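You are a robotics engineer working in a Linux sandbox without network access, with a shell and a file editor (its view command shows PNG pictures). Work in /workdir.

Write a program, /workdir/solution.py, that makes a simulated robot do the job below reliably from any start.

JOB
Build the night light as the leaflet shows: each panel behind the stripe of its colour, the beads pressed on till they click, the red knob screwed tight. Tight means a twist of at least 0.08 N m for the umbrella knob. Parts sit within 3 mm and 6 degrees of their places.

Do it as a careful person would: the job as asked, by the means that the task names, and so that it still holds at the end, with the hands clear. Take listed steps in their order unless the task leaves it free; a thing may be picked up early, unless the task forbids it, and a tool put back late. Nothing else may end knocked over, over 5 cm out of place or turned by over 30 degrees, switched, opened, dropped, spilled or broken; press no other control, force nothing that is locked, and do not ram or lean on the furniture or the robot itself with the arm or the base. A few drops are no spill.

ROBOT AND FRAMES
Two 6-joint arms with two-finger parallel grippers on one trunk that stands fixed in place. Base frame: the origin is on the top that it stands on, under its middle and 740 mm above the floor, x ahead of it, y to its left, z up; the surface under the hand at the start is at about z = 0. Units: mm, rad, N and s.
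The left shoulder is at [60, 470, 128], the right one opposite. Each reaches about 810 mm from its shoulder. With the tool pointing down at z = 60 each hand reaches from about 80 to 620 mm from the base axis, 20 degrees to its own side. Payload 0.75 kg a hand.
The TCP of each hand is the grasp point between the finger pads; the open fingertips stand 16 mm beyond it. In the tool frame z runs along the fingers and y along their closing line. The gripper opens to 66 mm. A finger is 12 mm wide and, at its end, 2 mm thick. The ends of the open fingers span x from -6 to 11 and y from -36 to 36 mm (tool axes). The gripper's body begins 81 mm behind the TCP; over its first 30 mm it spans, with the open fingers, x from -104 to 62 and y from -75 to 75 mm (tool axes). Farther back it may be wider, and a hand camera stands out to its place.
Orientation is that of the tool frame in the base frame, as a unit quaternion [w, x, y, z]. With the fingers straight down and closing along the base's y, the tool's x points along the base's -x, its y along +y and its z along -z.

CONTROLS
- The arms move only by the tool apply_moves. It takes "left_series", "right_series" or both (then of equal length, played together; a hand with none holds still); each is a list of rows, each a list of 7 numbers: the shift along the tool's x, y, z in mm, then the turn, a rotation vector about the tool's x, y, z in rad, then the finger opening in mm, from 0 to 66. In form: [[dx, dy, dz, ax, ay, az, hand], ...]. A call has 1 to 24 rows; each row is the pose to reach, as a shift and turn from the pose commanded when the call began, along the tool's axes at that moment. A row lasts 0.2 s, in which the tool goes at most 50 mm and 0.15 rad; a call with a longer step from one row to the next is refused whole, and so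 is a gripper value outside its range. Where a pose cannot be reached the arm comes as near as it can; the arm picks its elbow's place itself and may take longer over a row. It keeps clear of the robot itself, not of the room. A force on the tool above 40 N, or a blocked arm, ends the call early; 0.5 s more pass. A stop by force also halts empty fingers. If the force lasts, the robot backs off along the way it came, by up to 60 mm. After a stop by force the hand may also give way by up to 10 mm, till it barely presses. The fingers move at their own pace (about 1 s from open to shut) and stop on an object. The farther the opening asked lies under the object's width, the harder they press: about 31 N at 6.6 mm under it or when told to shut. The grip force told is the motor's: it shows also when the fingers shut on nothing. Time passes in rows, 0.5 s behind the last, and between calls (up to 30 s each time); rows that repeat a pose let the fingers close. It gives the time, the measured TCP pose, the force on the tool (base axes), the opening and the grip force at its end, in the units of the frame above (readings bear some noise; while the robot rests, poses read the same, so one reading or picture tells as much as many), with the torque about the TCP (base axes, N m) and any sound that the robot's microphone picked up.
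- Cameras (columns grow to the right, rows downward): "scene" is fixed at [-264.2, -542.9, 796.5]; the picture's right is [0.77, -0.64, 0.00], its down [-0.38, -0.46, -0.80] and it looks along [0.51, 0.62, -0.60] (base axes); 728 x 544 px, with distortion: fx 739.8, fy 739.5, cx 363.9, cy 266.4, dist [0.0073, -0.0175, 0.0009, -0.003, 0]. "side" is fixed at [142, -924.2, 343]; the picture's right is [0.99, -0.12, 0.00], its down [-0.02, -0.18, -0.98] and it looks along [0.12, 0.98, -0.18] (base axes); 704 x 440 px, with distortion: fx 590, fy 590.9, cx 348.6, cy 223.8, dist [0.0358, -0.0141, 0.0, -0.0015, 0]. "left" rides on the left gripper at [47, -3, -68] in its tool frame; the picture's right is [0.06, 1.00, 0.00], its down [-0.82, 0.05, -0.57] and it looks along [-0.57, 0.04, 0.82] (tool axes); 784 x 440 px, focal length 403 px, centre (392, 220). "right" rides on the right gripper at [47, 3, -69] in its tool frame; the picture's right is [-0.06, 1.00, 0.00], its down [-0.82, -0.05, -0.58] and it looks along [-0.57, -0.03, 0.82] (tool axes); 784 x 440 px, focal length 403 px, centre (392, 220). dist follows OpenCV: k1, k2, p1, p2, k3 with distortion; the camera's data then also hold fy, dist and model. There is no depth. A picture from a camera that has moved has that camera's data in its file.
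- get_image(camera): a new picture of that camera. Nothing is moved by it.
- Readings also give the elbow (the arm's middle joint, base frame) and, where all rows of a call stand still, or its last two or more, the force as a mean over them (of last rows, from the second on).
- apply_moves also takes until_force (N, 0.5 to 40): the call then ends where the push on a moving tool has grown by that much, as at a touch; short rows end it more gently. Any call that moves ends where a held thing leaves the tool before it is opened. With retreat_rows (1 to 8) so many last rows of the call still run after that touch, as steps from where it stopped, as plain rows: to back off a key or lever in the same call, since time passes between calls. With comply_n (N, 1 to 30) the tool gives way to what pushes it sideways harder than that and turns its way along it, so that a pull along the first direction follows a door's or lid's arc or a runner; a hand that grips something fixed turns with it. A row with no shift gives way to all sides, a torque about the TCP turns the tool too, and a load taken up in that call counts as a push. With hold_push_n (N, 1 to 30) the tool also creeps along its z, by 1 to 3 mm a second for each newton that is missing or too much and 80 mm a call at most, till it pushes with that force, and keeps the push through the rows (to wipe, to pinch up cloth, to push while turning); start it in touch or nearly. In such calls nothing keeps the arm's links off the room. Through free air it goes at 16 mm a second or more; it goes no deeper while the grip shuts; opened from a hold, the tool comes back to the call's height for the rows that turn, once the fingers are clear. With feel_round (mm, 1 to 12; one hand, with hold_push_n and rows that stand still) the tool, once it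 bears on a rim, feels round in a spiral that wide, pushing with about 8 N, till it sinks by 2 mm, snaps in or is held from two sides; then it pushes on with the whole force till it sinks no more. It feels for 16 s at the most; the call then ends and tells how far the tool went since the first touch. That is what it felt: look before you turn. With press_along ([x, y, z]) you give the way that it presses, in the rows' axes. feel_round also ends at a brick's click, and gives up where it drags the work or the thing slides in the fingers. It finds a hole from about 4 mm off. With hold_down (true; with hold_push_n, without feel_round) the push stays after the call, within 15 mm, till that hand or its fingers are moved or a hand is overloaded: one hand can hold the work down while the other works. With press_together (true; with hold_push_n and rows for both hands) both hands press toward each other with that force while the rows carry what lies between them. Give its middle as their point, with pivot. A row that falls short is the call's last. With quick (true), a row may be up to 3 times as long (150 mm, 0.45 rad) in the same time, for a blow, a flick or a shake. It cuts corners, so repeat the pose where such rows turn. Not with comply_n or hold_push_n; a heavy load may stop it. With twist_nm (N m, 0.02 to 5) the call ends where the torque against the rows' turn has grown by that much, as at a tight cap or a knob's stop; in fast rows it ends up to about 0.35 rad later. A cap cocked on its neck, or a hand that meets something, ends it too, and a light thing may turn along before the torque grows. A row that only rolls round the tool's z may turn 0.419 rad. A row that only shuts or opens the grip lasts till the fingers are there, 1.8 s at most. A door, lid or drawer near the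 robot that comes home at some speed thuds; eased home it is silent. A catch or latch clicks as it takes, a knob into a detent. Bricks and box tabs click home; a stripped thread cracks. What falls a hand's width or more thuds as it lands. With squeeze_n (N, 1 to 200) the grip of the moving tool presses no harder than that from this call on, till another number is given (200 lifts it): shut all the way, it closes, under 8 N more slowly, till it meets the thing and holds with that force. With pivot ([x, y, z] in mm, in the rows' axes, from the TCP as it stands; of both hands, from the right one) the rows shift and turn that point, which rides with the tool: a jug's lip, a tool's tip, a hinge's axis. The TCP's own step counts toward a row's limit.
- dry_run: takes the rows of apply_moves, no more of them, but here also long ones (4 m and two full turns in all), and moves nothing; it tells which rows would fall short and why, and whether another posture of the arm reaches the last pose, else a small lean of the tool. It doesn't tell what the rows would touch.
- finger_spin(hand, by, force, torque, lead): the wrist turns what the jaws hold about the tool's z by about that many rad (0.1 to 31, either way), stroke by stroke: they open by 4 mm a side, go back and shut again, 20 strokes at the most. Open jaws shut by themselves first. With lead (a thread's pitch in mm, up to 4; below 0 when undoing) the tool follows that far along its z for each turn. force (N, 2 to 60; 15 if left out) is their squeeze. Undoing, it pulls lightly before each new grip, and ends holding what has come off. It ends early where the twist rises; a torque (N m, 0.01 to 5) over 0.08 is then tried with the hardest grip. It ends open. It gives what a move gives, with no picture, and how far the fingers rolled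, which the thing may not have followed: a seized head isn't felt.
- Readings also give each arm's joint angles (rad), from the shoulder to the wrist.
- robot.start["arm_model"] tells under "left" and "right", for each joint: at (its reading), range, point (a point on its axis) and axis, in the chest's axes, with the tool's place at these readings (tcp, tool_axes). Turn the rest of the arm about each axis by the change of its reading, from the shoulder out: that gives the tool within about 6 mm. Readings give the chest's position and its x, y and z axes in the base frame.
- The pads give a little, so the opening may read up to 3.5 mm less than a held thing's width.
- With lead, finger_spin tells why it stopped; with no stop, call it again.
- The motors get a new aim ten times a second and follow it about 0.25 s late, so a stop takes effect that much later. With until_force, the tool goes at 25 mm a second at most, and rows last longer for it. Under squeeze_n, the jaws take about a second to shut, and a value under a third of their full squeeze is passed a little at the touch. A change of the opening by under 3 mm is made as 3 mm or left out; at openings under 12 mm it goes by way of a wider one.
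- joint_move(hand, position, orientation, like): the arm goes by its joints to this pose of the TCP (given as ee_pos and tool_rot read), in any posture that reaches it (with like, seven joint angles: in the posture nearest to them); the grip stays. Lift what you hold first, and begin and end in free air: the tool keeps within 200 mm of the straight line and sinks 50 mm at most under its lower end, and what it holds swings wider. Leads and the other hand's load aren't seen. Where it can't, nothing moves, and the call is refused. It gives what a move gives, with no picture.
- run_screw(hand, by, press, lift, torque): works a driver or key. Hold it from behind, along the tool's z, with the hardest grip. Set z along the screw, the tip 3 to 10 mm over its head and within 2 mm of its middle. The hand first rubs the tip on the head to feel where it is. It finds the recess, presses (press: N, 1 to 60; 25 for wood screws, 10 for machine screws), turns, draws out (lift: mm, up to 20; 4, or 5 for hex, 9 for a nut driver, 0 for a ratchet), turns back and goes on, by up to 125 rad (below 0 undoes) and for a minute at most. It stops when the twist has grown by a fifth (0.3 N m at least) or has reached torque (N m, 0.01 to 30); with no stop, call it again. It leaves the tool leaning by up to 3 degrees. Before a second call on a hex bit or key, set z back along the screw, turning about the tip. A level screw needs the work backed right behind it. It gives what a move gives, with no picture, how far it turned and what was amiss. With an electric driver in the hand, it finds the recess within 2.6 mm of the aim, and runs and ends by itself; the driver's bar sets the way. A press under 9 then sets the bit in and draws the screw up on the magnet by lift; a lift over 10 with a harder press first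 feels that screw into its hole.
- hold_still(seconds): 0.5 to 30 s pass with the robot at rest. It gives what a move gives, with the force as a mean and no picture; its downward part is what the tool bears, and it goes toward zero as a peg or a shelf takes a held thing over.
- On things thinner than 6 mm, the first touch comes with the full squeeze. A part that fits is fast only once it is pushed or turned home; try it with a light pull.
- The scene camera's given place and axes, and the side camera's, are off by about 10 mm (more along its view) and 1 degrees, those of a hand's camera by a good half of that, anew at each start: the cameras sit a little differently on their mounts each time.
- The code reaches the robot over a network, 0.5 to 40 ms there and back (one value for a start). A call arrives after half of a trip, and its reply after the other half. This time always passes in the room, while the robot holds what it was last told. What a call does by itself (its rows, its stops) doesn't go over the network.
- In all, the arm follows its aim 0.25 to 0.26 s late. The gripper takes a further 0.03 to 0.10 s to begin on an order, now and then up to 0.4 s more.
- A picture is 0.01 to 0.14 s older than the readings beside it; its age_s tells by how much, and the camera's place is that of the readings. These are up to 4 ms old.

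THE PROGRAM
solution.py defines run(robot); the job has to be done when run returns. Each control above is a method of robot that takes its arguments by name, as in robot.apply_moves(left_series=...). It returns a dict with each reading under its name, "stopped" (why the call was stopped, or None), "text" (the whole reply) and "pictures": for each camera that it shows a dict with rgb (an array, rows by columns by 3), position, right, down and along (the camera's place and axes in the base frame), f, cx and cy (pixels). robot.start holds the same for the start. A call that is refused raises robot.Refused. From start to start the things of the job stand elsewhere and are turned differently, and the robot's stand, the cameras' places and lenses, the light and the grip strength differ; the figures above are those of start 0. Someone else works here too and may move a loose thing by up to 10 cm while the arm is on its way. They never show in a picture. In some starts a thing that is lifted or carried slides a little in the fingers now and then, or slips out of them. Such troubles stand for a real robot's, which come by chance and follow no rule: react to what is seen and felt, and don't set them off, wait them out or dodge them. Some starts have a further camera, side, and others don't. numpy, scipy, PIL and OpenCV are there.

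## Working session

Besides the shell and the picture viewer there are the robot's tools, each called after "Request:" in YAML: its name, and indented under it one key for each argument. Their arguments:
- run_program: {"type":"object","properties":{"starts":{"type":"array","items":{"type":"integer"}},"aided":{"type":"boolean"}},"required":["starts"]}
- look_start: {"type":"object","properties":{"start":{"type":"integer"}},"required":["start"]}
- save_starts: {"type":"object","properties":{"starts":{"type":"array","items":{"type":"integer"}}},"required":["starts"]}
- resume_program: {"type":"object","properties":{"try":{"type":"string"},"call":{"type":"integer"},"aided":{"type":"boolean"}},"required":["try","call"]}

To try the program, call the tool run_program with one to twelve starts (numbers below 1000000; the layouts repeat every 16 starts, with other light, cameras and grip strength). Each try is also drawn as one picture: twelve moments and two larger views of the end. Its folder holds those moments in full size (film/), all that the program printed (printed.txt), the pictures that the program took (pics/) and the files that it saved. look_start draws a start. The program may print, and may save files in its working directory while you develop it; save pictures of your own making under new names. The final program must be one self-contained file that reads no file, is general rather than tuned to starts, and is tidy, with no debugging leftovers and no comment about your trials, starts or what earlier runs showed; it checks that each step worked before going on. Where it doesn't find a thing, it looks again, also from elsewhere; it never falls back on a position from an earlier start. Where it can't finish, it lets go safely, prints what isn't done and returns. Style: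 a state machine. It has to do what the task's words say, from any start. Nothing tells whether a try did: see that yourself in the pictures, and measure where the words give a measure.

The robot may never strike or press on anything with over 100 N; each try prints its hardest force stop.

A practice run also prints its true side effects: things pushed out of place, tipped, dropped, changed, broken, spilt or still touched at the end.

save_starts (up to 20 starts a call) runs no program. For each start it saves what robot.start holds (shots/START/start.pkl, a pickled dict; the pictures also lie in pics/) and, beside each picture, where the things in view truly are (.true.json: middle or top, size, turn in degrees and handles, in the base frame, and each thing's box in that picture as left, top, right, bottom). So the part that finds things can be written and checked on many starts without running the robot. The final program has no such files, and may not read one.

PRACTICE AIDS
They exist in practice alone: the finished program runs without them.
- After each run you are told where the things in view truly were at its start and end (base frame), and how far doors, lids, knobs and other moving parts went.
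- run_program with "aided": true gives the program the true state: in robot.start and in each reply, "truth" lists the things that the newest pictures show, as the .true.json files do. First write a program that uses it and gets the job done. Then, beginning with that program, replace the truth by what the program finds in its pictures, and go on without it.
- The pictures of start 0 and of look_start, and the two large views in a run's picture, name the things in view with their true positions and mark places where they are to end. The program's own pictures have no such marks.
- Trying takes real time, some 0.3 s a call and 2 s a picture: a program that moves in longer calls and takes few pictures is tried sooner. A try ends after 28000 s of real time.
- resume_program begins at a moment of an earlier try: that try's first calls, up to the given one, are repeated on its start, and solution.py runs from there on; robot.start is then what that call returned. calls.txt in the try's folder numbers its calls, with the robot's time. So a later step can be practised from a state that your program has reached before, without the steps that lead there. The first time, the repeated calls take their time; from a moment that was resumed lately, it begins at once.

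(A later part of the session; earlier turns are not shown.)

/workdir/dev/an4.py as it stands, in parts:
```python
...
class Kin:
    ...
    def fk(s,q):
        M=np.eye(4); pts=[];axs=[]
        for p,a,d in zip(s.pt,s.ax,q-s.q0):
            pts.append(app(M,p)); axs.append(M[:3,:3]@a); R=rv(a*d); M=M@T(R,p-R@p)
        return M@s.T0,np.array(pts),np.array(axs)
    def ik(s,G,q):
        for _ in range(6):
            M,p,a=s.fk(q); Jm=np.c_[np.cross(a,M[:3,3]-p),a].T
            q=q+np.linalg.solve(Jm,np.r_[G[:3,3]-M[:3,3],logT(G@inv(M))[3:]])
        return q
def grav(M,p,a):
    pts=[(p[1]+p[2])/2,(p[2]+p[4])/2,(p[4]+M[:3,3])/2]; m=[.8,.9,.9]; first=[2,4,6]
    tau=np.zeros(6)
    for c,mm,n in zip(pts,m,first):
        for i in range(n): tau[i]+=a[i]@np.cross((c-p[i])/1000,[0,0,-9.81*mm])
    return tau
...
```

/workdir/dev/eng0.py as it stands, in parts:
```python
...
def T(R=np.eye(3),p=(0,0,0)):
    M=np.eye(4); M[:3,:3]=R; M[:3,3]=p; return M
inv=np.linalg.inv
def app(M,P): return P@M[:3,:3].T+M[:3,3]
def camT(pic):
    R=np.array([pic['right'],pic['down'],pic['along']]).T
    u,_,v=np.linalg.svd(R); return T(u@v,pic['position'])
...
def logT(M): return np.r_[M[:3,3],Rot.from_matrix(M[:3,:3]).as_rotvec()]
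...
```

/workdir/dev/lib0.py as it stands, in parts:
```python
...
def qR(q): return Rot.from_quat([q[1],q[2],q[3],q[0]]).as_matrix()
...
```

```bash
cd /workdir; cat > dev/an6.py <<'E'
import pickle,sys,os
sys.path.insert(0,'dev')
from eng0 import *
from an4 import Kin,grav,J
from lib0 import qR
np.set_printoptions(precision=1,suppress=True,linewidth=200)
for s in (0,3):
    st,log=pickle.load(open(f'runs/003_start{s}/log.pkl','rb')); K=Kin(st['arm_model']['left'])
    pq=None; X=[]
    for i,e in enumerate(log):
        q=np.array(e['r']['left_joint angles'])[J]; Mk,p,a=K.fk(q)
        tool=T(qR(e['r']['left_tool_rot']),e['r']['left_ee_pos'])
        qc=K.ik(T(e['R'],e['p']),q); qm=K.ik(tool,q)
        if pq is not None:
            if s==0 and (i<22 or 44<i<72): print(e['tag'].ljust(6),'dcmd',(qc-pq[0])*1e3,'dq',(qm-pq[1])*1e3,'lag',(qc-qm)*1e3, grav(Mk,p,a)[1:5])
            X.append((qc-pq[0],qc-qm,grav(Mk,p,a)))
        pq=qc,qm
    d,l,t=[np.array(x)[:50] for x in zip(*X)]
    for j in range(6):
        m=np.abs(d[:,j])>.09 if j==3 else np.abs(d[:,j])>.03
        A=np.c_[np.sign(d[m,j]),t[m,j],np.ones(m.sum()),np.sign(d[m,j])*np.abs(t[m,j])]; x=np.linalg.lstsq(A,l[m,j]*1e3,rcond=None)[0]
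        print(s,j,x,np.std(A@x-l[m,j]*1e3))
E
python3 dev/an6.py
```

```text
cal    dcmd [ -66.  -233.   463.7  -17.4 -351.6 -131.8] dq [ -69.4 -196.6  421.6   -3.1 -335.3 -115.1] lag [ -4.3  -0.7 -31.7  20.2  35.3  -0.6] [ 6.8  3.7 -0.2 -0.2]
cal    dcmd [ 169.7 -154.7  124.4  -95.8  -87.9  264.7] dq [ 168.  -161.9  138.9  -95.5  -95.1  263.4] lag [ -2.6   6.5 -46.2  20.   42.5   0.7] [ 5.9  3.8 -0.1 -0.1]
cal    dcmd [ 142.1  -52.4  277.2 -163.4 -338.5  561.9] dq [ 146.8  -40.2  263.5 -170.4 -332.3  575.7] lag [ -7.3  -5.6 -32.5  27.   36.3 -13.1] [ 5.7  3.9  0.1 -0. ]
cal    dcmd [  88.9  -17.4 -180.6   85.5  152.1  184.2] dq [  94.   -27.4 -147.1   80.   138.7  179. ] lag [-12.4   4.4 -66.1  32.5  49.7  -7.9] [ 5.6  4.   0.  -0. ]
cal    dcmd [-237.7  108.3   84.8  142.   -73.4 -271.5] dq [-249.2  103.4   42.   147.3  -58.5 -279.3] lag [ -0.9   9.2 -23.3  27.2  34.7  -0.1] [ 6.1  3.8 -0.1 -0.1]
cal    dcmd [ 256.5  -17.1 -137.6 -260.4   27.   728.3] dq [ 264.3  -17.9  -95.5 -261.7    8.2  744.9] lag [ -8.7  10.1 -65.4  28.5  53.5 -16.7] [6.2 4.  0.1 0. ]
cal    dcmd [-90.2  50.7  -9.5  -2.9  28.2  51.9] dq [-95.1  45.4 -25.4  -5.   37.8  42. ] lag [ -3.9  15.4 -49.5  30.6  43.9  -6.8] [ 6.4  3.9  0.1 -0.1]
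cal    dcmd [-333.  -266.1  409.2  438.8 -336.3 -502.8] dq [-334.6 -247.3  388.2  450.9 -337.7 -515.3] lag [ -2.3  -3.4 -28.6  18.6  45.4   5.6] [ 4.9  4.  -0.3  0.1]
cal    dcmd [ 249.2   70.3  -50.3 -366.7  -89.6  818.3] dq [ 249.7   53.3  -30.1 -372.8  -94.7  834.2] lag [ -2.7  13.5 -48.7  24.6  50.4 -10.3] [5.3 4.1 0.  0.2]
cal    dcmd [-364.6   21.9 -245.3  365.4  341.7 -350.2] dq [-355.5    4.4 -236.9  362.2  341.4 -361.2] lag [-11.9  31.  -57.1  27.8  50.7   0.7] [ 5.4  4.1 -0.3  0.1]
cal    dcmd [ 257.  -317.4  336.  -201.7 -310.    83.3] dq [ 250.7 -294.4  318.  -195.6 -302.8   84.5] lag [ -5.6   8.  -39.1  21.8  43.5  -0.6] [ 3.7  4.3 -0.1  0.3]
cal    dcmd [ 359.8  460.8 -401.2 -289.6  335.4 -102.9] dq [ 366.4  454.1 -385.  -299.8  336.5  -76.3] lag [-12.2  14.8 -55.3  31.9  42.5 -27.2] [ 6.2  3.9  0.2 -0. ]
cal    dcmd [-75.9 -69.6  29.1 101.  -33.3 -72.9] dq [-75.5 -49.6  17.3  96.2 -36.7 -81.5] lag [-12.6  -5.2 -43.4  36.7  45.9 -18.7] [6.  4.  0.1 0. ]
cal    dcmd [-181.8 -277.8  402.7  115.8 -306.9 -231.7] dq [-181.7 -284.2  392.7  117.4 -300.2 -232.6] lag [-12.6   1.2 -33.5  35.1  39.1 -17.8] [ 4.3  4.1 -0.   0.2]
cal    dcmd [ -324.3    41.6  -158.3   239.    461.3 -1375.2] dq [ -330.4    12.7  -130.2   254.4   444.1 -1395.6] lag [ -6.6  30.  -61.6  19.7  56.4   2.6] [ 4.1  3.9 -0.2 -0.1]
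cal    dcmd [ 295.4  -71.3  275.6 -227.8 -428.8  458.7] dq [ 291.2  -39.8  246.5 -233.5 -420.4  466.8] lag [ -2.4  -1.5 -32.5  25.4  48.   -5.5] [ 3.9  4.  -0.   0.1]
cal    dcmd [ -91.8  568.9 -801.1   19.1  707.4 -289.4] dq [ -87.3  550.2 -790.5   24.4  710.6 -292.2] lag [ -7.   17.2 -43.1  20.1  44.8  -2.6] [ 7.1  3.7 -0.1 -0.3]
cal    dcmd [ 106.2 -437.4  671.9 -160.3 -602.1 -172.3] dq [ 106.7 -416.3  667.3 -167.7 -605.3 -153.9] lag [ -7.5  -4.  -38.5  27.4  48.  -21. ] [4.7 3.8 0.1 0. ]
cal    dcmd [ -82.4 -225.9  175.9  102.4  -40.7 -203.3] dq [ -75.5 -227.8  175.9  103.6  -43.9 -204.5] lag [-14.4  -2.  -38.4  26.3  51.3 -19.8] [ 3.3  4.  -0.   0.1]
cal    dcmd [-188.5  111.9 -204.2  166.5  251.2  -96.9] dq [-199.9   83.4 -182.2  175.4  244.  -119.9] lag [ -3.   26.5 -60.4  17.3  58.5   3.2] [ 3.8  3.9 -0.2 -0. ]
cal    dcmd [ 332.6  191.6 -373.1 -372.3  279.3 -342.4] dq [ 338.7  193.8 -372.5 -376.   288.9 -319.8] lag [ -9.   24.2 -61.   21.1  48.8 -19.4] [ 5.   3.8  0.2 -0.1]
down   dcmd [-109.  -388.3  780.   145.7 -811.1   86.9] dq [-104.7 -393.3  796.1  140.6 -829.   113.2] lag [-15.6 -44.2  24.4  35.3  -2.4 -32.9] [ 5.6  3.7  0.  -0. ]
down   dcmd [ -0.  23.  42.  -0. -65.  -0.] dq [ -2.3   6.8  37.1  -0.6 -55.6  -0.4] lag [-13.3 -28.   29.4  35.9 -11.9 -32.6] [ 5.5  3.7  0.  -0. ]
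down   dcmd [ -0.   27.1  37.9  -0.  -64.9  -0. ] dq [ -4.   28.5  32.5  -1.  -61.1  -1.6] lag [ -9.3 -29.3  34.7  36.9 -15.7 -31. ] [ 5.6  3.6  0.  -0. ]
down   dcmd [ -0.   31.1  33.6  -0.  -64.8  -0. ] dq [ -2.6  33.2  27.3  -1.2 -60.5  -0. ] lag [ -6.7 -31.4  41.1  38.1 -20.  -30.9] [ 5.7  3.5  0.  -0. ]
up     dcmd [  0.  -31.1 -33.6   0.   64.8   0. ] dq [  0.6 -11.1 -13.1  -0.7  57.4  -0.5] lag [ -7.3 -51.5  20.5  38.8 -12.7 -30.4] [ 5.7  3.5  0.  -0. ]
up     dcmd [  0.  -27.1 -37.9   0.   64.9   0. ] dq [  0.6 -31.3 -33.1   0.   62.7   0.2] lag [ -7.9 -47.2  15.8  38.7 -10.5 -30.7] [ 5.6  3.6  0.  -0. ]
step0  dcmd [-2.2  1.9 -2.4 -0.   0.5 -2.2] dq [-0.4 -0.9 -0.8  0.7 -1.2 -2.5] lag [ -9.8 -44.5  14.2  38.   -8.8 -30.4] [ 5.6  3.6  0.  -0. ]
step0  dcmd [-2.2  1.9 -2.4 -0.   0.5 -2.2] dq [-1.9  1.3 -2.1  0.9  2.4 -5. ] lag [-10.  -43.9  13.9  37.1 -10.6 -27.6] [ 5.6  3.6  0.  -0. ]
step0  dcmd [-2.2  1.9 -2.4 -0.   0.5 -2.2] dq [-0.6  0.2 -1.3 -0.   1.1 -0.7] lag [-11.6 -42.2  12.7  37.1 -11.2 -29.1] [ 5.6  3.6  0.  -0. ]
step0  dcmd [-2.2  1.9 -2.5 -0.   0.6 -2.2] dq [-1.1 -1.3 -1.7 -0.3 -1.5 -1. ] lag [-12.6 -39.   11.9  37.4  -9.1 -30.3] [ 5.6  3.6  0.  -0. ]
step0  dcmd [-4.3  3.8 -4.9 -0.   1.1 -4.3] dq [-4.3  0.4 -5.4  0.7  2.1 -2.1] lag [-12.6 -35.6  12.3  36.7 -10.1 -32.5] [ 5.6  3.6  0.  -0. ]
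step0  dcmd [-4.3  3.8 -5.  -0.   1.1 -4.3] dq [-3.7 -0.5 -3.1 -1.5 -2.7 -3.2] lag [-13.2 -31.2  10.4  38.1  -6.2 -33.6] [ 5.6  3.6  0.  -0. ]
step0  dcmd [-4.3  3.9 -5.  -0.   1.2 -4.3] dq [-5.4 -0.6 -5.8 -0.3  1.8 -5.4] lag [-12.1 -26.8  11.3  38.4  -6.8 -32.5] [ 5.6  3.6  0.  -0. ]
step0  dcmd [ 2.1 -1.9  2.5  0.  -0.6  2.1] dq [-0.   0.3 -0.8  0.   0.5 -0.1] lag [ -9.9 -29.   14.5  38.4  -7.8 -30.3] [ 5.6  3.6  0.  -0. ]
step0  dcmd [ 2.1 -1.9  2.5  0.  -0.6  2.1] dq [ 0.6  0.3 -0.4  0.   0.1  0.5] lag [ -8.4 -31.3  17.4  38.4  -8.5 -28.7] [ 5.6  3.6  0.  -0. ]
step0  dcmd [ 2.2 -1.9  2.5  0.  -0.6  2.2] dq [-0.  -0.1 -0.2  0.   0.3 -0. ] lag [ -6.2 -33.   20.1  38.4  -9.4 -26.5] [ 5.6  3.6  0.  -0. ]
step0  dcmd [ 2.2 -1.9  2.5  0.  -0.6  2.2] dq [ 1.5  1.  -0.2  0.  -0.7  1.5] lag [ -5.5 -36.   22.8  38.4  -9.3 -25.9] [ 5.6  3.6  0.  -0. ]
step0  dcmd [ 4.3 -3.8  4.9  0.  -1.1  4.3] dq [ 2.7 -0.1  0.1  0.1  0.1  2.7] lag [ -3.9 -39.7  27.7  38.3 -10.5 -24.2] [ 5.6  3.6  0.  -0. ]
step0  dcmd [ 4.4 -3.8  4.9  0.  -1.1  4.4] dq [ 7.4 -0.1  3.7  1.2 -1.7  7.1] lag [ -7.  -43.4  28.9  37.1  -9.9 -26.9] [ 5.6  3.6  0.  -0. ]
step0  dcmd [ 4.4 -3.8  4.9  0.  -1.1  4.4] dq [ 2.6 -0.8  2.1  0.1 -1.2  2.7] lag [ -5.2 -46.5  31.6  37.1  -9.7 -25.2] [ 5.6  3.6  0.  -0. ]
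step0  dcmd [ 4.4 -3.8  4.8  0.  -1.1  4.4] dq [ 4.5 -1.3  8.   0.4 -2.1  4.5] lag [ -5.2 -48.9  28.5  36.7  -8.7 -25.2] [ 5.6  3.6  0.  -0. ]
step0  dcmd [ 4.5 -3.7  4.8  0.  -1.   4.5] dq [ 6.2  1.1  0.5 -2.4  2.4  6.4] lag [ -7.  -53.8  32.7  39.1 -12.2 -27.2] [ 5.6  3.6  0.  -0. ]
step0  dcmd [ 4.5 -3.7  4.7  0.  -1.   4.5] dq [ 2.6 -5.7  7.6  0.8 -4.5  3.2] lag [ -5.2 -51.8  29.9  38.3  -8.7 -25.9] [ 5.6  3.6  0.  -0. ]
step0  dcmd [-4.5  3.7 -4.7 -0.   1.  -4.5] dq [ 1.  -0.2 -0.1  0.   0.3  1. ] lag [-10.6 -47.8  25.3  38.3  -8.  -31.3] [ 5.6  3.6  0.  -0. ]
step0  dcmd [-4.5  3.7 -4.8 -0.   1.  -4.5] dq [-2.5 -0.3  0.  -0.1  0.2 -2.5] lag [-12.6 -43.8  20.5  38.3  -7.2 -33.3] [ 5.6  3.6  0.  -0. ]
step0  dcmd [-4.4  3.8 -4.8 -0.   1.1 -4.4] dq [-7.6  1.  -2.1  0.9  2.5 -8. ] lag [ -9.4 -41.1  17.7  37.5  -8.6 -29.7] [ 5.6  3.6  0.  -0. ]
step1  dcmd [-1.7 -2.4  3.1 -0.  -0.7 -1.7] dq [-0.2 -1.6  1.7  0.7 -2.9 -2.3] lag [-10.9 -41.9  19.1  36.7  -6.4 -29.1] [ 5.6  3.6  0.  -0. ]
0 0 [  1.6   0.  -12.6   0. ] 7.142369091969654
0 1 [38.5 -6.4 19.  -5.5] 22.85401051660175
0 2 [-194.7 -111.7  424.9   52.7] 29.93991809514894
0 3 [ 3.9 22.5 27.5  3.6] 4.833036562526886
0 4 [  11.4   18.2   15.1 -109. ] 25.88031816641423
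0 5 [    1.6 12837.    -14.6  5599.8] 10.96122778561204
3 0 [  0.5   0.  -10.8   0. ] 4.624396438945084
3 1 [15.8 -2.  10.3 -1. ] 11.277134712003049
3 2 [-26.2 -52.6 174.1   9.4] 11.437278216770983
3 3 [ 3.8 16.5 28.  -6.3] 3.940570929107517
3 4 [  4.2  -1.8  35.  -30.3] 7.1409045006691745
3 5 [   -0.4 47687.5   -15.6 21668.2] 9.774304307973225
```

```bash
cd /workdir; cat > dev/an6b.py <<'E'
import pickle,sys,os
sys.path.insert(0,'dev')
from eng0 import *
from an4 import Kin,grav,J
from lib0 import qR
np.set_printoptions(precision=1,suppress=True,linewidth=200)
for s in (0,):
    st,log=pickle.load(open(f'runs/003_start{s}/log.pkl','rb')); K=Kin(st['arm_model']['left'])
    for i,e in enumerate(log[:48]):
        q=np.array(e['r']['left_joint angles'])[J]
        tool=T(qR(e['r']['left_tool_rot']),e['r']['left_ee_pos'])
        qc=K.ik(T(e['R'],e['p']),q); qm=K.ik(tool,q)
        print(e['tag'],e['p'],tool[:3,3]-e['p'],np.degrees(logT(T(tool[:3,:3]@e['R'].T))[3:]),(qc-qm)*1e3,e['r']['stopped'],e['r']['time_s'],[l for l in e['r']['text'].split('\n') if not l.startswith(('left_','right_','time','chest','left joints'))])
E
python3 dev/an6b.py
```

```text
cal [316.5 147.2 258.9] [-1.2  2.8 -5.9] [ 0.3 -1.6 -0.2] [ -7.6  35.7 -73.8  34.5  51.5  16.1] None 4.1 ['left hand out of reach, approached as far as the arm can: row 4 (row 4: joint 5 at its end (1 is at the shoulder); short by 4.0 mm and 0.035 rad)']
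cal [316.9 178.5 223.1] [  1.9   0.6 -10.6] [ 0.8 -0.9  0.2] [ -4.3  -0.7 -31.7  20.2  35.3  -0.6] None 5.2 []
cal [265.3 166.5 243.1] [  1.8   2.2 -11.7] [ 0.6 -1.   0.1] [ -2.6   6.5 -46.2  20.   42.5   0.7] None 6.4 []
cal [250.5 151.9 177.6] [  2.    1.6 -11.3] [ 0.8 -1.3 -0.1] [ -7.3  -5.6 -32.5  27.   36.3 -13.1] None 7.9 []
cal [208.8 122.8 237.7] [  0.3   3.9 -18.2] [ 1.4 -1.4 -0.2] [-12.4   4.4 -66.1  32.5  49.7  -7.9] None 9.2 []
cal [267.2 146.4 173.9] [ 4.4  2.5 -4.5] [ 0. -2.  0.] [ -0.9   9.2 -23.3  27.2  34.7  -0.1] None 10.6 []
cal [235.  103.  218.6] [  0.7   3.9 -14.9] [ 0.6 -1.5  0.1] [ -8.7  10.1 -65.4  28.5  53.5 -16.7] None 12.1 []
cal [268.1 120.2 201. ] [ 2.7  4.5 -7.8] [ 0.3 -1.8 -0.2] [ -3.9  15.4 -49.5  30.6  43.9  -6.8] None 13.2 []
cal [283.4 175.3 191. ] [  3.7   1.3 -10.5] [ 0.4 -1.4  0.2] [ -2.3  -3.4 -28.6  18.6  45.4   5.6] None 14.8 []
cal [278.5 139.6 173. ] [ 1.   4.5 -8.7] [-0.1 -1.5  0. ] [ -2.7  13.5 -48.7  24.6  50.4 -10.3] None 16.3 []
cal [330.6 188.7 246.3] [-3.2  3.6 -7.2] [ 0.5 -2.   0.2] [-11.9  31.  -57.1  27.8  50.7   0.7] None 17.9 []
cal [257.  185.5 250.7] [ 1.8  1.8 -9.1] [ 0.2 -1.4  0. ] [ -5.6   8.  -39.1  21.8  43.5  -0.6] None 19.2 []
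cal [216.4  94.2 200.2] [-0.   4.3 -9.5] [ 0.2 -1.8  0.3] [-12.2  14.8 -55.3  31.9  42.5 -27.2] None 20.9 []
cal [224.  104.1 217.5] [  2.3   0.2 -14.6] [ 0.9 -1.9  0.1] [-12.6  -5.2 -43.4  36.7  45.9 -18.7] None 21.9 []
cal [241.4 169.8 199.2] [ 1.5  1.7 -9.6] [ 0.7 -1.7  0.1] [-12.6   1.2 -33.5  35.1  39.1 -17.8] None 23.2 []
cal [256.9 238.6 238.1] [ -2.7   4.2 -10.6] [ 0.1 -1.8  0.4] [ -6.6  30.  -61.6  19.7  56.4   2.6] None 25.5 []
cal [226.9 204.4 169.5] [ 3.9  1.8 -9.9] [ 0.2 -1.6 -0. ] [ -2.4  -1.5 -32.5  25.4  48.   -5.5] None 26.9 []
cal [298.9 158.1 203.3] [-0.1  1.3 -6.6] [-0.  -1.6 -0. ] [ -7.   17.2 -43.1  20.1  44.8  -2.6] None 28.4 []
cal [255.8 201.7 165. ] [  1.9   1.9 -12.1] [ 0.5 -1.4  0.2] [ -7.5  -4.  -38.5  27.4  48.  -21. ] None 29.9 []
cal [231.8 243.7 181.2] [  1.    0.4 -11.7] [ 0.4 -1.4  0.1] [-14.4  -2.  -38.4  26.3  51.3 -19.8] None 31.1 []
cal [254.4 250.5 213.7] [ -1.5   4.8 -11.1] [-0.1 -1.7  0.2] [ -3.   26.5 -60.4  17.3  58.5   3.2] None 32.2 []
cal [253.9 203.3 262.5] [-0.5  3.9 -9.2] [-0.  -1.6  0.2] [ -9.   24.2 -61.   21.1  48.8 -19.4] None 34.2 []
cal [233.  276.6 211.9] [ 2.3 -4.  -7.5] [ 2.5 -0.6 -0. ] [-30.  -36.9   3.8  37.5   0.1 -32.5] stopped in row 5 (left hand): the arm was blocked (upper arm on something outside); the commanded pose is now the measured one 35.8 ['the left upper arm leant on something, up to 62 N', 'hardest press of base, trunk or arm so far: 62 N', 'stops so far: 1', 'stopped in row 5 (left hand): the arm was blocked (upper arm on something outside); the commanded pose is now the measured one']
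cal [272.2 238.9 224.9] [ 2.1 -3.7 -5.8] [ 2.  -0.7  0.5] [-21.5 -27.8   8.7  30.2  -2.8 -30.6] None 36.9 ['the left upper arm leant on something, up to 6 N', 'hardest press of base, trunk or arm so far: 62 N', 'stops so far: 1']
cal [322.7 187.  202.3] [ 4.3 -2.  -3.5] [ 2.1 -0.6  0.4] [ -7.1 -32.   29.4  26.8 -20.1 -13.5] None 38.5 ['hardest press of base, trunk or arm so far: 62 N', 'stops so far: 1']
cal [281.  253.2 181.5] [ 6. -4. -6.] [ 2.8 -0.7  0.2] [-24.  -44.   22.6  48.5  -7.4 -36.7] None 40.0 ['hardest press of base, trunk or arm so far: 62 N', 'stops so far: 1']
cal [354.1 239.  230.3] [ 3.6 -5.8 -4.7] [ 2.  -0.7  0.2] [-20.  -32.1  28.1  28.8  -9.3 -21.8] None 41.5 ['hardest press of base, trunk or arm so far: 62 N', 'stops so far: 1']
cal [356.6 200.2 227.9] [ 3.7 -5.9 -5.7] [ 1.9 -0.4  0.3] [-14.3 -40.3  36.9  24.  -17.9 -15.6] None 42.9 ['hardest press of base, trunk or arm so far: 62 N', 'stops so far: 1']
cal [306.5 223.4 175.6] [ 4.8 -6.6 -9.7] [ 2.6 -0.5  0.3] [-21.9 -53.1  24.6  38.4  -8.  -34.9] None 44.4 ['hardest press of base, trunk or arm so far: 62 N', 'stops so far: 1']
cal [347.4 219.2 212.4] [ 2.8 -4.3 -6.1] [ 2.3 -0.9 -0.1] [-22.9 -27.7  16.2  37.7  -3.1 -21.4] None 45.7 ['hardest press of base, trunk or arm so far: 62 N', 'stops so far: 1']
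cal [323.1 229.8 247.6] [ 3.4 -7.7 -6.7] [ 2.3 -0.1  0.4] [-25.9 -43.7  27.1  32.3 -13.7 -29.9] None 47.3 ['hardest press of base, trunk or arm so far: 62 N', 'stops so far: 1']
cal [361.4 233.9 170.2] [ 4.5 -3.7  1.6] [ 1.9 -1.   0.2] [-19.9 -22.2  34.6  38.4 -18.3 -31.1] None 48.6 ['hardest press of base, trunk or arm so far: 62 N', 'stops so far: 1']
cal [299.1 166.8 235.5] [-1.  -4.6 -7.1] [ 2.1 -0.5 -0. ] [-17.7 -31.1   9.4  21.6 -14.  -13.5] None 50.1 ['hardest press of base, trunk or arm so far: 62 N', 'stops so far: 1']
cal [362.1 145.3 168.9] [ 2.  -1.6 -5.9] [ 2.2 -1.   0.3] [-13.6 -27.4  15.8  34.5 -13.8 -18.5] None 51.9 ['hardest press of base, trunk or arm so far: 62 N', 'stops so far: 1']
cal [350.4 174.  198.3] [  4.6  -6.3 -11.4] [ 3.  -0.2  0.1] [-18.9 -55.5  36.9  36.5 -21.1 -19.8] None 53.0 ['hardest press of base, trunk or arm so far: 62 N', 'stops so far: 1']
cal [409.7 182.9 239.1] [ 3.4 -4.3 -5.8] [ 2.4 -0.8  0.4] [-19.6 -33.9  35.8  40.  -15.5 -20.4] None 54.4 ['hardest press of base, trunk or arm so far: 62 N', 'stops so far: 1']
cal [299.9 232.7 254.6] [ 6.1 -7.2 -6.5] [ 2.3 -0.1 -0. ] [-16.9 -48.5  29.3  28.9 -11.8 -13.9] None 56.5 ['hardest press of base, trunk or arm so far: 62 N', 'stops so far: 1']
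cal [279.6 197.1 250.3] [ 3.9 -4.7 -9. ] [ 2.1 -0.6  0.2] [ -7.8 -38.4   6.7  24.   -3.1 -10.7] None 57.8 ['hardest press of base, trunk or arm so far: 62 N', 'stops so far: 1']
cal [296.3 199.6 244.5] [ 3.4 -5.5 -6.6] [ 2.2 -1.1 -0.3] [-20.3 -34.1  12.9  36.8  -3.8 -14.6] None 59.1 ['hardest press of base, trunk or arm so far: 62 N', 'stops so far: 1']
cal [301.8 218.  177.7] [ 5.4 -3.3 -2.1] [ 1.8 -1.  -0.1] [-13.7 -28.5  25.8  33.7 -10.5 -17.4] None 60.9 ['hardest press of base, trunk or arm so far: 62 N', 'stops so far: 1']
cal [328.5 262.  209.7] [ 1.6 -2.4 -4.1] [ 2.2 -0.7  0.1] [-22.1 -19.4   9.3  33.4  -4.  -26.3] None 62.2 ['hardest press of base, trunk or arm so far: 62 N', 'stops so far: 1']
cal [278.  208.4 243.9] [ 3.3 -4.9 -9.6] [ 2.6 -0.5  0.2] [-16.1 -42.2  12.5  29.   -8.7 -18.2] None 63.6 ['hardest press of base, trunk or arm so far: 62 N', 'stops so far: 1']
cal [310.2 183.3 244. ] [ 4.  -6.  -5.7] [ 2.3 -0.6 -0.2] [-15.7 -44.5  43.7  31.1 -22.4  -7.6] None 65.3 ['hardest press of base, trunk or arm so far: 62 N', 'stops so far: 1']
cal [203.6 235.7 204.8] [ 6.1 -6.1 -7.3] [ 2.4 -0.5  0.2] [ -6.6 -52.6  20.5  25.6  -5.  -12.7] None 67.0 ['hardest press of base, trunk or arm so far: 62 N', 'stops so far: 1']
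cal [291.5 146.7 215.6] [ 4.1 -5.9 -8.4] [ 2.3 -0.8 -0. ] [-11.4 -49.1  40.5  30.2 -20.3  -6.6] None 68.8 ['hardest press of base, trunk or arm so far: 62 N', 'stops so far: 1']
down [280. 190. 130.] [ 5.  -4.7 -8.9] [ 2.2 -0.8  0.3] [-15.6 -44.2  24.4  35.3  -2.4 -32.9] None 71.0 ['hardest press of base, trunk or arm so far: 62 N', 'stops so far: 1']
down [280. 190. 110.] [ 5.4 -3.9 -1.8] [ 1.6 -1.2  0.3] [-13.3 -28.   29.4  35.9 -11.9 -32.6] None 72.0 ['hardest press of base, trunk or arm so far: 62 N', 'stops so far: 1']
down [280. 190.  90.] [ 7.1 -3.7 -1.1] [ 1.6 -1.2  0.3] [ -9.3 -29.3  34.7  36.9 -15.7 -31. ] None 72.9 ['hardest press of base, trunk or arm so far: 62 N', 'stops so far: 1']
```

```bash
cd /workdir; cat > dev/an7.py <<'E'
import pickle,sys,os
sys.path.insert(0,'dev')
from eng0 import *
from an4 import Kin,grav,J
from lib0 import qR,tool
np.set_printoptions(precision=2,suppress=True,linewidth=200)
for s in (0,16,3):
    st,log=pickle.load(open(f'runs/003_start{s}/log.pkl','rb')); K=Kin(st['arm_model']['left'])
    for i,e in enumerate(log[:48]):
        r=e['r']
        if r['left_elbow'][1]>470 or 'leant' in r['text']: print(s,i,r['left_elbow'],r['left_joint angles'],[l for l in r['text'].split('\n') if 'leant' in l])
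for p in [(222,315,100),(222,315,200),(237,410,80),(237,410,200),(237,460,80),(237,460,200),(110,261,10),(110,261,100),(127,343,10),(127,343,100),(188,392,10),(188,392,100),(86,279,10),(86,279,150),(156,296,10),(156,296,150)]:
    q=K.ik(T(tool(0),p),np.array([np.arctan2(470-p[1],p[0]-60),0,2,0,1.1,0.5])); print(p,q,K.fk(q)[1][2])
# wall lines
import cv2
ims=[]
for s in (0,2,6,11,12,13):
    d=pickle.load(open(f'shots/{s}/start.pkl','rb')); pic=d['pictures']['scene']; im=pic['rgb'][:,:,::-1].copy(); C=camT(pic)
    for y in (500,550,600,650):
        for x in range(-100,750,10):
            Q=app(inv(C),np.array([x,y,0.])); u=Q[:2]/Q[2]*pic['f']+[pic['cx'],pic['cy']]; cv2.circle(im,tuple(u.astype(int)),1,(0,0,255) if y%100 else (255,0,0),-1)
    for x in (500,600,700):
        for y in range(-300,750,10):
            Q=app(inv(C),np.array([x,y,0.])); u=Q[:2]/Q[2]*pic['f']+[pic['cx'],pic['cy']]; cv2.circle(im,tuple(u.astype(int)),1,(0,255,0),-1)
    ims.append(im[:400])
cv2.imwrite('v/a.png',np.vstack([np.hstack(ims[:2]),np.hstack(ims[2:4]),np.hstack(ims[4:])]))
E
python3 dev/an7.py
```

```text
0 11 [41.1, 493.0, 432.1] [0.897, -0.293, 0.0, 1.887, 0.115, 1.164, 2.323] []
0 16 [59.0, 471.2, 433.7] [0.967, -0.201, 0.0, 2.028, 0.051, 1.187, 1.004] []
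0 19 [41.9, 492.9, 432.1] [0.911, -0.293, 0.0, 2.08, 0.01, 1.25, 0.354] []
0 20 [57.1, 473.1, 434.0] [0.71, -0.209, 0.0, 1.897, 0.187, 1.494, 0.234] []
0 22 [29.0, 514.0, 429.0] [0.946, -0.372, 0.0, 2.035, -0.136, 1.391, -0.166] ['the left upper arm leant on something, up to 62 N']
0 23 [81.9, 442.9, 432.0] [0.888, -0.084, 0.0, 1.703, -0.093, 1.604, -0.283] ['the left upper arm leant on something, up to 6 N']
0 25 [58.0, 472.9, 434.0] [0.829, -0.208, 0.0, 1.984, -0.098, 1.234, -0.757] []
0 43 [52.1, 488.0, 433.0] [1.166, -0.26, 0.0, 1.965, -0.218, 1.428, 0.457] []
16 11 [41.0, 494.0, 432.0] [0.901, -0.295, 0.0, 1.887, 0.122, 1.164, 2.33] []
16 16 [58.9, 472.0, 434.0] [0.969, -0.202, 0.0, 2.025, 0.058, 1.196, 1.005] []
16 19 [40.9, 494.0, 432.1] [0.908, -0.295, 0.0, 2.07, 0.016, 1.25, 0.353] []
16 20 [57.0, 473.0, 434.1] [0.712, -0.209, 0.0, 1.888, 0.192, 1.501, 0.23] []
16 22 [29.0, 514.0, 428.8] [0.949, -0.372, 0.0, 2.039, -0.133, 1.379, -0.161] ['the left upper arm leant on something, up to 51 N']
16 23 [82.2, 443.1, 431.9] [0.895, -0.084, 0.0, 1.703, -0.091, 1.595, -0.283] ['the left upper arm leant on something, up to 11 N']
16 25 [60.1, 470.9, 434.1] [0.84, -0.199, 0.0, 1.976, -0.087, 1.23, -0.747] []
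16 43 [52.0, 488.0, 433.1] [1.164, -0.26, 0.0, 1.965, -0.216, 1.417, 0.452] []
3 11 [41.0, 492.8, 432.1] [0.899, -0.293, 0.0, 1.888, 0.113, 1.166, 2.33] []
3 16 [59.1, 470.9, 434.1] [0.967, -0.201, 0.0, 2.026, 0.052, 1.19, 1.002] []
3 19 [40.9, 494.0, 431.9] [0.908, -0.295, 0.0, 2.075, 0.007, 1.253, 0.354] []
3 20 [57.0, 472.0, 434.0] [0.717, -0.208, 0.0, 1.888, 0.18, 1.503, 0.239] []
3 22 [22.9, 521.0, 427.0] [0.939, -0.403, 0.0, 2.077, -0.136, 1.353, -0.168] ['the left upper arm leant on something, up to 47 N']
3 23 [76.1, 450.0, 432.8] [0.887, -0.112, 0.0, 1.745, -0.094, 1.566, -0.286] ['the left upper arm leant on something, up to 11 N']
3 25 [54.0, 476.8, 433.8] [0.824, -0.227, 0.0, 2.016, -0.089, 1.199, -0.759] []
3 43 [49.0, 496.1, 433.1] [1.176, -0.29, 0.0, 2.009, -0.229, 1.393, 0.476] []
(222, 315, 100) [ 0.76 -0.35  2.37  0.    1.12  0.76] [ 26.94 501.62 430.44]
(222, 315, 200) [ 0.76 -0.44  2.1   0.    1.49  0.76] [  6.03 521.63 424.62]
(237, 410, 80) [ 0.33 -0.45  2.52  0.    1.07  0.33] [-11.87 494.35 424.31]
(237, 410, 200) [ 0.33 -0.57  2.19  0.    1.53  0.33] [-46.8  506.2  412.33]
(237, 460, 80) [ 0.06 -0.49  2.55  0.    1.08  0.06] [-27.06 474.91 421.18]
(237, 460, 200) [ 0.06 -0.61  2.21  0.    1.54  0.06] [-62.33 476.91 408.26]
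(110, 261, 10) [ 1.34 -0.15  2.56  0.    0.73  1.33] [ 63.52 455.25 433.5 ]
(110, 261, 100) [ 1.34 -0.38  2.4   0.    1.13  1.33] [ 46.99 524.35 428.73]
(127, 343, 10) [ 1.09 -0.4   2.79  0.    0.76  1.08] [ 30.68 525.55 427.36]
(127, 343, 100) [ 1.09 -0.67  2.58  0.    1.23  1.08] [ -4.83 592.85 400.52]
(188, 392, 10) [ 0.55 -0.38  2.77  0.    0.75  0.55] [ 13.16 498.53 428.92]
(188, 392, 100) [ 0.55 -0.64  2.57  0.    1.22  0.55] [-52.06 538.27 404.3 ]
(86, 279, 10) [ 1.44 -0.22  2.63  0.    0.73  1.43] [ 59.1  476.57 433.8 ]
(86, 279, 150) [ 1.44 -0.53  2.33  0.    1.34  1.43] [ 46.57 568.57 417.25]
(156, 296, 10) [ 1.07 -0.2   2.61  0.    0.73  1.07] [ 59.71 470.5  433.88]
(156, 296, 150) [ 1.07 -0.5   2.31  0.    1.34  1.07] [ 15.06 551.43 419.39]
```

View /workdir/v/a.png

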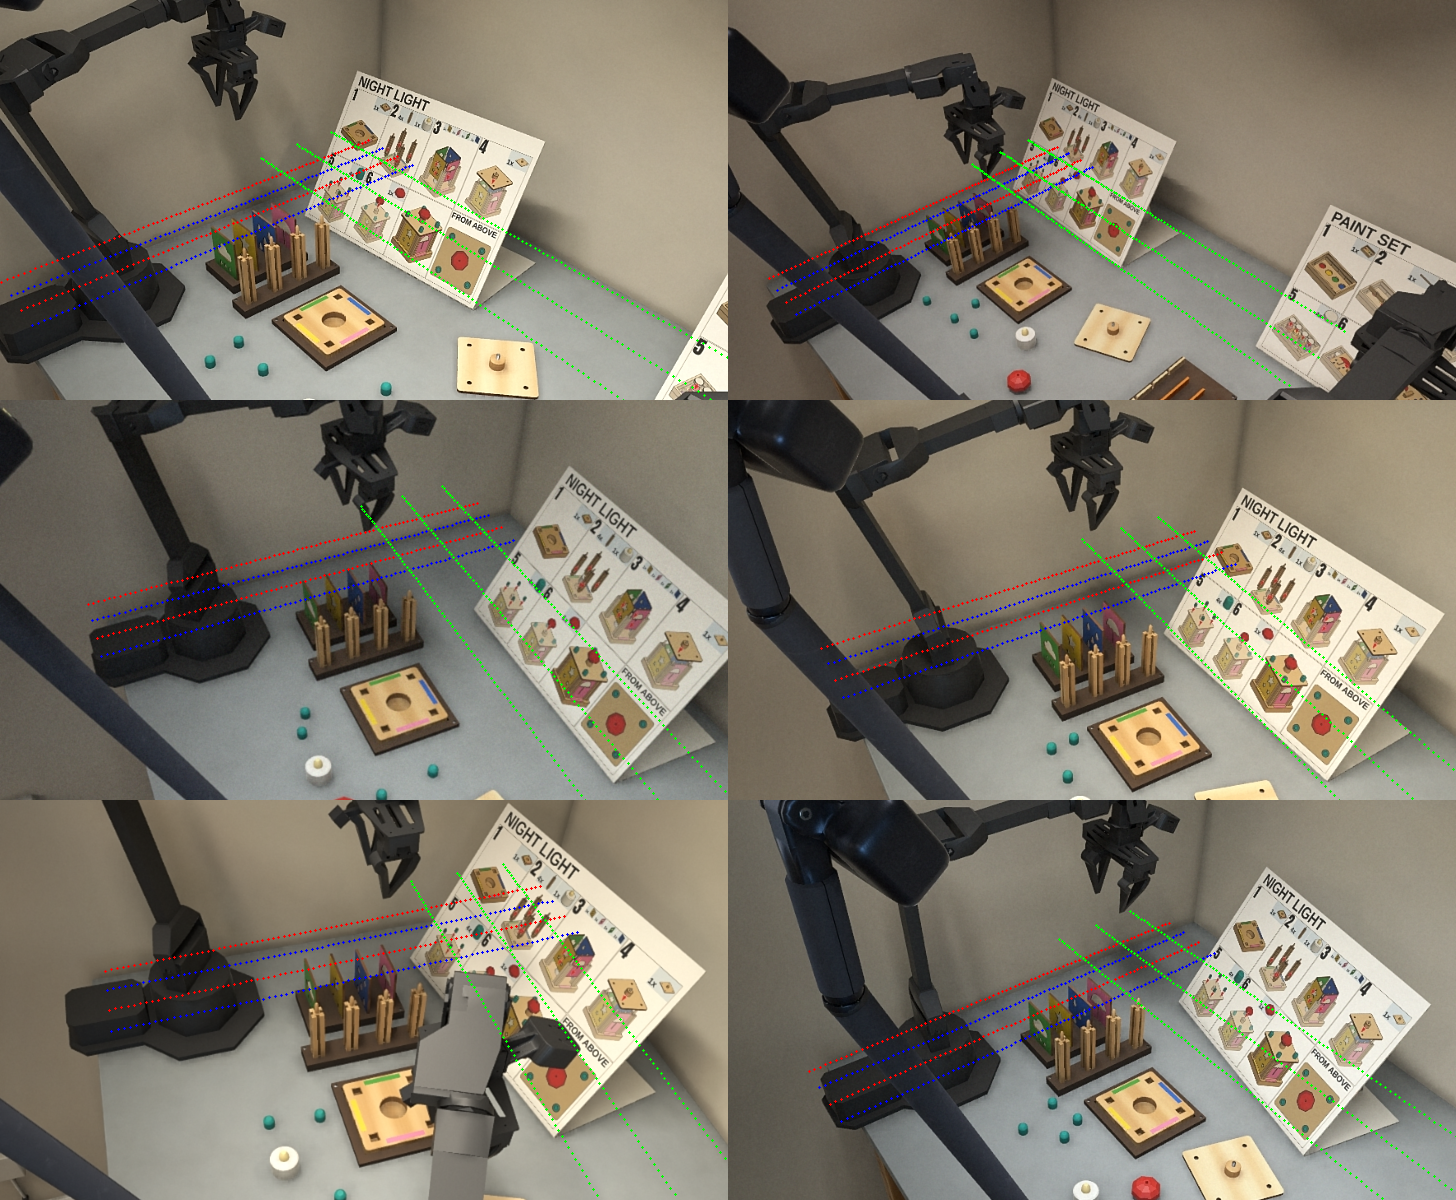

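```bash
cd /workdir; cat dev/lib0.py > solution.py; cat >> solution.py <<'E'
sys.path.insert(0,'/workdir/dev')
from eng0 import T,inv,logT
from an4 import Kin,J
def run(robot):
    K=Kin(robot.start['arm_model']['left']); log=[]
    S={}
    def quat(R): q=Rot.from_matrix(R).as_quat(); return [float(q[3]),float(q[0]),float(q[1]),float(q[2])]
    def rec(tag,r,qc):
        q=K.ik(T(qR(r['left_tool_rot']),r['left_ee_pos']),np.array(r['left_joint angles'])[J]); log.append((tag,qc.copy(),q,r['time_s'],r['left_contact_force'],r['left_joint angles']))
        if r['stopped'] or 'leant' in r['text'] or 'reach' in r['text']: print(tag,r['text'])
        return q
    def send(tag,qs):
        rows=[]
        for q in qs:
            M=K.fk(q)[0]; rows.append([float(v) for v in logT(inv(S['c'])@M)]+[66.])
        r=robot.apply_moves(left_series=rows); S['c']=M
        return rec(tag,r,qs[-1])
    rng=np.random.default_rng(0)
    for p,yaw in [((300,185,130),-45),((300,60,90),0),((330,330,190),-90)]:
        G=T(tool(yaw),p)
        r=robot.joint_move(hand='left',position=[float(v) for v in p],orientation=quat(G[:3,:3])); S['c']=G
        if len(log)==0: print(r['text'])
        q0=K.ik(G,np.array(r['left_joint angles'])[J]); rec('jm',r,q0)
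        A=np.array([1,1.5,1.5,1.5,1.5,1.5])*1e-3
        for k in [5,10,15,20,25,22,19,16,13,10,5,0,-5,-10,-15,-20,-25,-22,-19,-16,-13,-10,-5,0]:
            send('tri',[q0+A*k*np.array([1,1,-1,1,-1,1])])
        for t in (1,2,5):
            rec('still',robot.hold_still(seconds=t),q0)
        for rep in range(2):
          for amp,n in ((1,8),(1.5,8),(1.5,14)):
            send('off',[q0+A*25*rng.choice([-1,1],6)]*2)
            W=np.array([6,15,15,12,12,12])*1e-3*amp
            send('dith%s_%d'%(amp,n),[q0+W*(-1)**i*(1.5-1.1*i/n)*np.array([1,1,-1,1,-1,1]) for i in range(n)]+[q0])
    pickle.dump(log,open('log.pkl','wb'))
E
cat > dev/an8.py <<'E'
import pickle,sys,numpy as np
np.set_printoptions(precision=1,suppress=True,linewidth=200)
log=pickle.load(open(sys.argv[1]+'/log.pkl','rb'))
for tag,qc,q,t,f,ja in log:
    if tag=='jm': q0=qc; print(q0)
    if tag!='off': print(tag.ljust(10),t,'cmd',(qc-q0)*1e3,'q',(q-q0)*1e3,'lag',(qc-q)*1e3,f)
E
```

```text
(no output)
```

Request:
run_program:
  starts: [1]

```text
start 1: the program crashed; ended at 43 s after 38 calls; force stops 0; side effects: none; picture: runs/004_start1/film.png
truly, at the start (base frame, mm): battery light middle [105.0, 133.0, 21.0], turned 27.0 degrees; corner post middle [222.0, 315.0, 64.0], turned -90.0 degrees; corner post middle [274.0, 315.0, 64.0], turned -90.0 degrees; corner post middle [326.0, 315.0, 64.0], turned -90.0 degrees; corner post middle [378.0, 315.0, 64.0], turned -90.0 degrees; side panel middle [321.0, 410.0, 48.0], turned -90.0 degrees; side panel middle [237.0, 410.0, 48.0], turned -90.0 degrees; side panel middle [363.0, 410.0, 48.0], turned -90.0 degrees; side panel middle [279.0, 410.0, 48.0], turned -90.0 degrees; roof plate middle [386.0, -17.0, 15.0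], turned 90.0 degrees; cap bead middle [178.0, 250.0, 9.0], turned 36.0 degrees; cap bead middle [182.0, 87.0, 9.0], turned -100.0 degrees; cap bead middle [165.0, 202.0, 9.0], turned 27.0 degrees; umbrella knob middle [161.0, -38.0, 18.0], turned -102.0 degrees; paint case middle [310.0, -445.0, 26.0], turned -90.0 degrees; leaflet middle [619.0, -465.0, 133.0], turned -90.0 degrees
truly, at the end (base frame, mm): battery light middle [105.0, 133.0, 21.0], turned 27.0 degrees; corner post middle [222.0, 315.0, 64.0], turned -90.0 degrees; corner post middle [274.0, 315.0, 64.0], turned -90.0 degrees; corner post middle [326.0, 315.0, 64.0], turned -90.0 degrees; corner post middle [378.0, 315.0, 64.0], turned -90.0 degrees; side panel middle [321.0, 410.0, 48.0], turned -90.0 degrees; side panel middle [237.0, 410.0, 48.0], turned -90.0 degrees; side panel middle [363.0, 410.0, 48.0], turned -90.0 degrees; side panel middle [279.0, 410.0, 48.0], turned -90.0 degrees; roof plate middle [386.0, -17.0, 15.0], turned 90.0 degrees; cap bead middle [178.0, 250.0, 9.0], turned 36.0 degrees; cap bead middle [182.0, 87.0, 9.0], turned -100.0 degrees; cap bead middle [165.0, 202.0, 9.0], turned 27.0 degrees; umbrella knob middle [161.0, -38.0, 18.0], turned -102.0 degrees; night light base middle [300.0, 185.0, 9.0], turned -90.0 degrees; paint case middle [310.0, -445.0, 26.0], turned -90.0 degrees
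time_s: 1.4
left_ee_pos: [299.3, 186.2, 128.4]
left_tool_rot: [-0.005, 0.379, 0.925, 0.002]
left_contact_force: [-0.7, 0.1, 2.3]
left_moment: [0.13, 0.13, 0.05]
left_finger_gap: 66.1
left_gripper_force: 0.1
left_joint angles: [0.869, 0.096, 0.0, 1.789, 0.0, 1.267, 0.091]
left_elbow: [117.1, 403.0, 421.0]
right_ee_pos: [395.3, -469.5, 203.3]
right_tool_rot: [-0.007, 0.0, 1.0, -0.001]
right_contact_force: [-3.0, 0.2, -1.4]
right_moment: [-0.03, -0.22, 0.02]
right_finger_gap: 66.1
right_gripper_force: 0.0
right_joint angles: [0.002, -0.066, 0.0, 1.731, -0.002, 1.492, 0.002]
right_elbow: [99.9, -470.3, 431.2]
chest position: [0.0, 0.1, 127.8]
chest axes: [[1.0, 0.0, 0.0], [0.0, 1.0, 0.0], [0.0, 0.0, 1.0]]
Traceback (most recent call last):
  File "solution.py", line 67, in run
    send('dith%s_%d'%(amp,n),[q0+W*(-1)**i*(1.5-1.1*i/n)*np.array([1,1,-1,1,-1,1]) for i in range(n)]+[q0])
    ~~~~^^^^^^^^^^^^^^^^^^^^^^^^^^^^^^^^^^^^^^^^^^^^^^^^^^^^^^^^^^^^^^^^^^^^^^^^^^^^^^^^^^^^^^^^^^^^^^^^^^^
  File "solution.py", line 50, in send
    r=robot.apply_moves(left_series=rows); S['c']=M
Refused: row 1 steps farther than a row can; nothing moved
```

```bash
cd /workdir; python3 - <<'E'
s=open('solution.py').read()
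s=s.replace("for amp,n in ((1,8),(1.5,8),(1.5,14)):","for amp,n in ((.7,6),(1,8),(1,14)):").replace("W=np.array([6,15,15,12,12,12])","W=np.array([6,15,15,10,10,12])").replace("*np.array([1,1,-1,1,-1,1]) for i","*np.array([1,1,-1,1,1,1]) for i")
s=s.replace("send('off',[q0+A*25*rng.choice([-1,1],6)]*2)","send('off',[q0+A*18*rng.choice([-1,1],6)]*2); send('off',[q0])")
s=s.replace("        return q\n","        pickle.dump(log,open('log.pkl','wb'))\n        return q\n")
open('solution.py','w').write(s)
E
```

```text
(no output)
```

Request:
run_program:
  starts: [1]

```text
start 1: the program ran to its end; ended at 163 s after 138 calls; force stops 0; side effects: none; picture: runs/005_start1/film.png
truly, at the start (base frame, mm): battery light middle [105.0, 133.0, 21.0], turned 27.0 degrees; corner post middle [222.0, 315.0, 64.0], turned -90.0 degrees; corner post middle [274.0, 315.0, 64.0], turned -90.0 degrees; corner post middle [326.0, 315.0, 64.0], turned -90.0 degrees; corner post middle [378.0, 315.0, 64.0], turned -90.0 degrees; side panel middle [321.0, 410.0, 48.0], turned -90.0 degrees; side panel middle [237.0, 410.0, 48.0], turned -90.0 degrees; side panel middle [363.0, 410.0, 48.0], turned -90.0 degrees; side panel middle [279.0, 410.0, 48.0], turned -90.0 degrees; roof plate middle [386.0, -17.0, 15.0], turned 90.0 degrees; cap bead middle [178.0, 250.0, 9.0], turned 36.0 degrees; cap bead middle [182.0, 87.0, 9.0], turned -100.0 degrees; cap bead middle [165.0, 202.0, 9.0], turned 27.0 degrees; umbrella knob middle [161.0, -38.0, 18.0], turned -102.0 degrees; paint case middle [310.0, -445.0, 26.0], turned -90.0 degrees; leaflet middle [619.0, -465.0, 133.0], turned -90.0 degrees
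truly, at the end (base frame, mm): battery light middle [105.0, 133.0, 21.0], turned 27.0 degrees; corner post middle [222.0, 315.0, 64.0], turned -90.0 degrees; corner post middle [274.0, 315.0, 64.0], turned -90.0 degrees; corner post middle [326.0, 315.0, 64.0], turned -90.0 degrees; corner post middle [378.0, 315.0, 64.0], turned -90.0 degrees; side panel middle [321.0, 410.0, 48.0], turned -90.0 degrees; side panel middle [237.0, 410.0, 48.0], turned -90.0 degrees; side panel middle [363.0, 410.0, 48.0], turned -90.0 degrees; side panel middle [279.0, 410.0, 48.0], turned -90.0 degrees; roof plate middle [386.0, -17.0, 15.0], turned 90.0 degrees; cap bead middle [178.0, 250.0, 9.0], turned 36.0 degrees; cap bead middle [182.0, 87.0, 9.0], turned -100.0 degrees; cap bead middle [165.0, 202.0, 9.0], turned 27.0 degrees; umbrella knob middle [161.0, -38.0, 18.0], turned -102.0 degrees; paint case middle [310.0, -445.0, 26.0], turned -90.0 degrees; night light base middle [300.0, 185.0, 9.0], turned -90.0 degrees
time_s: 1.4
left_ee_pos: [299.3, 186.2, 128.4]
left_tool_rot: [-0.005, 0.379, 0.925, 0.002]
left_contact_force: [-0.7, 0.1, 2.3]
left_moment: [0.13, 0.13, 0.05]
left_finger_gap: 66.1
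left_gripper_force: 0.1
left_joint angles: [0.869, 0.096, 0.0, 1.789, 0.0, 1.267, 0.091]
left_elbow: [117.1, 403.0, 421.0]
right_ee_pos: [395.3, -469.5, 203.3]
right_tool_rot: [-0.007, 0.0, 1.0, -0.001]
right_contact_force: [-3.0, 0.2, -1.4]
right_moment: [-0.03, -0.22, 0.02]
right_finger_gap: 66.1
right_gripper_force: 0.0
right_joint angles: [0.002, -0.066, 0.0, 1.731, -0.002, 1.492, 0.002]
right_elbow: [99.9, -470.3, 431.2]
chest position: [0.0, 0.1, 127.8]
chest axes: [[1.0, 0.0, 0.0], [0.0, 1.0, 0.0], [0.0, 0.0, 1.0]]
```

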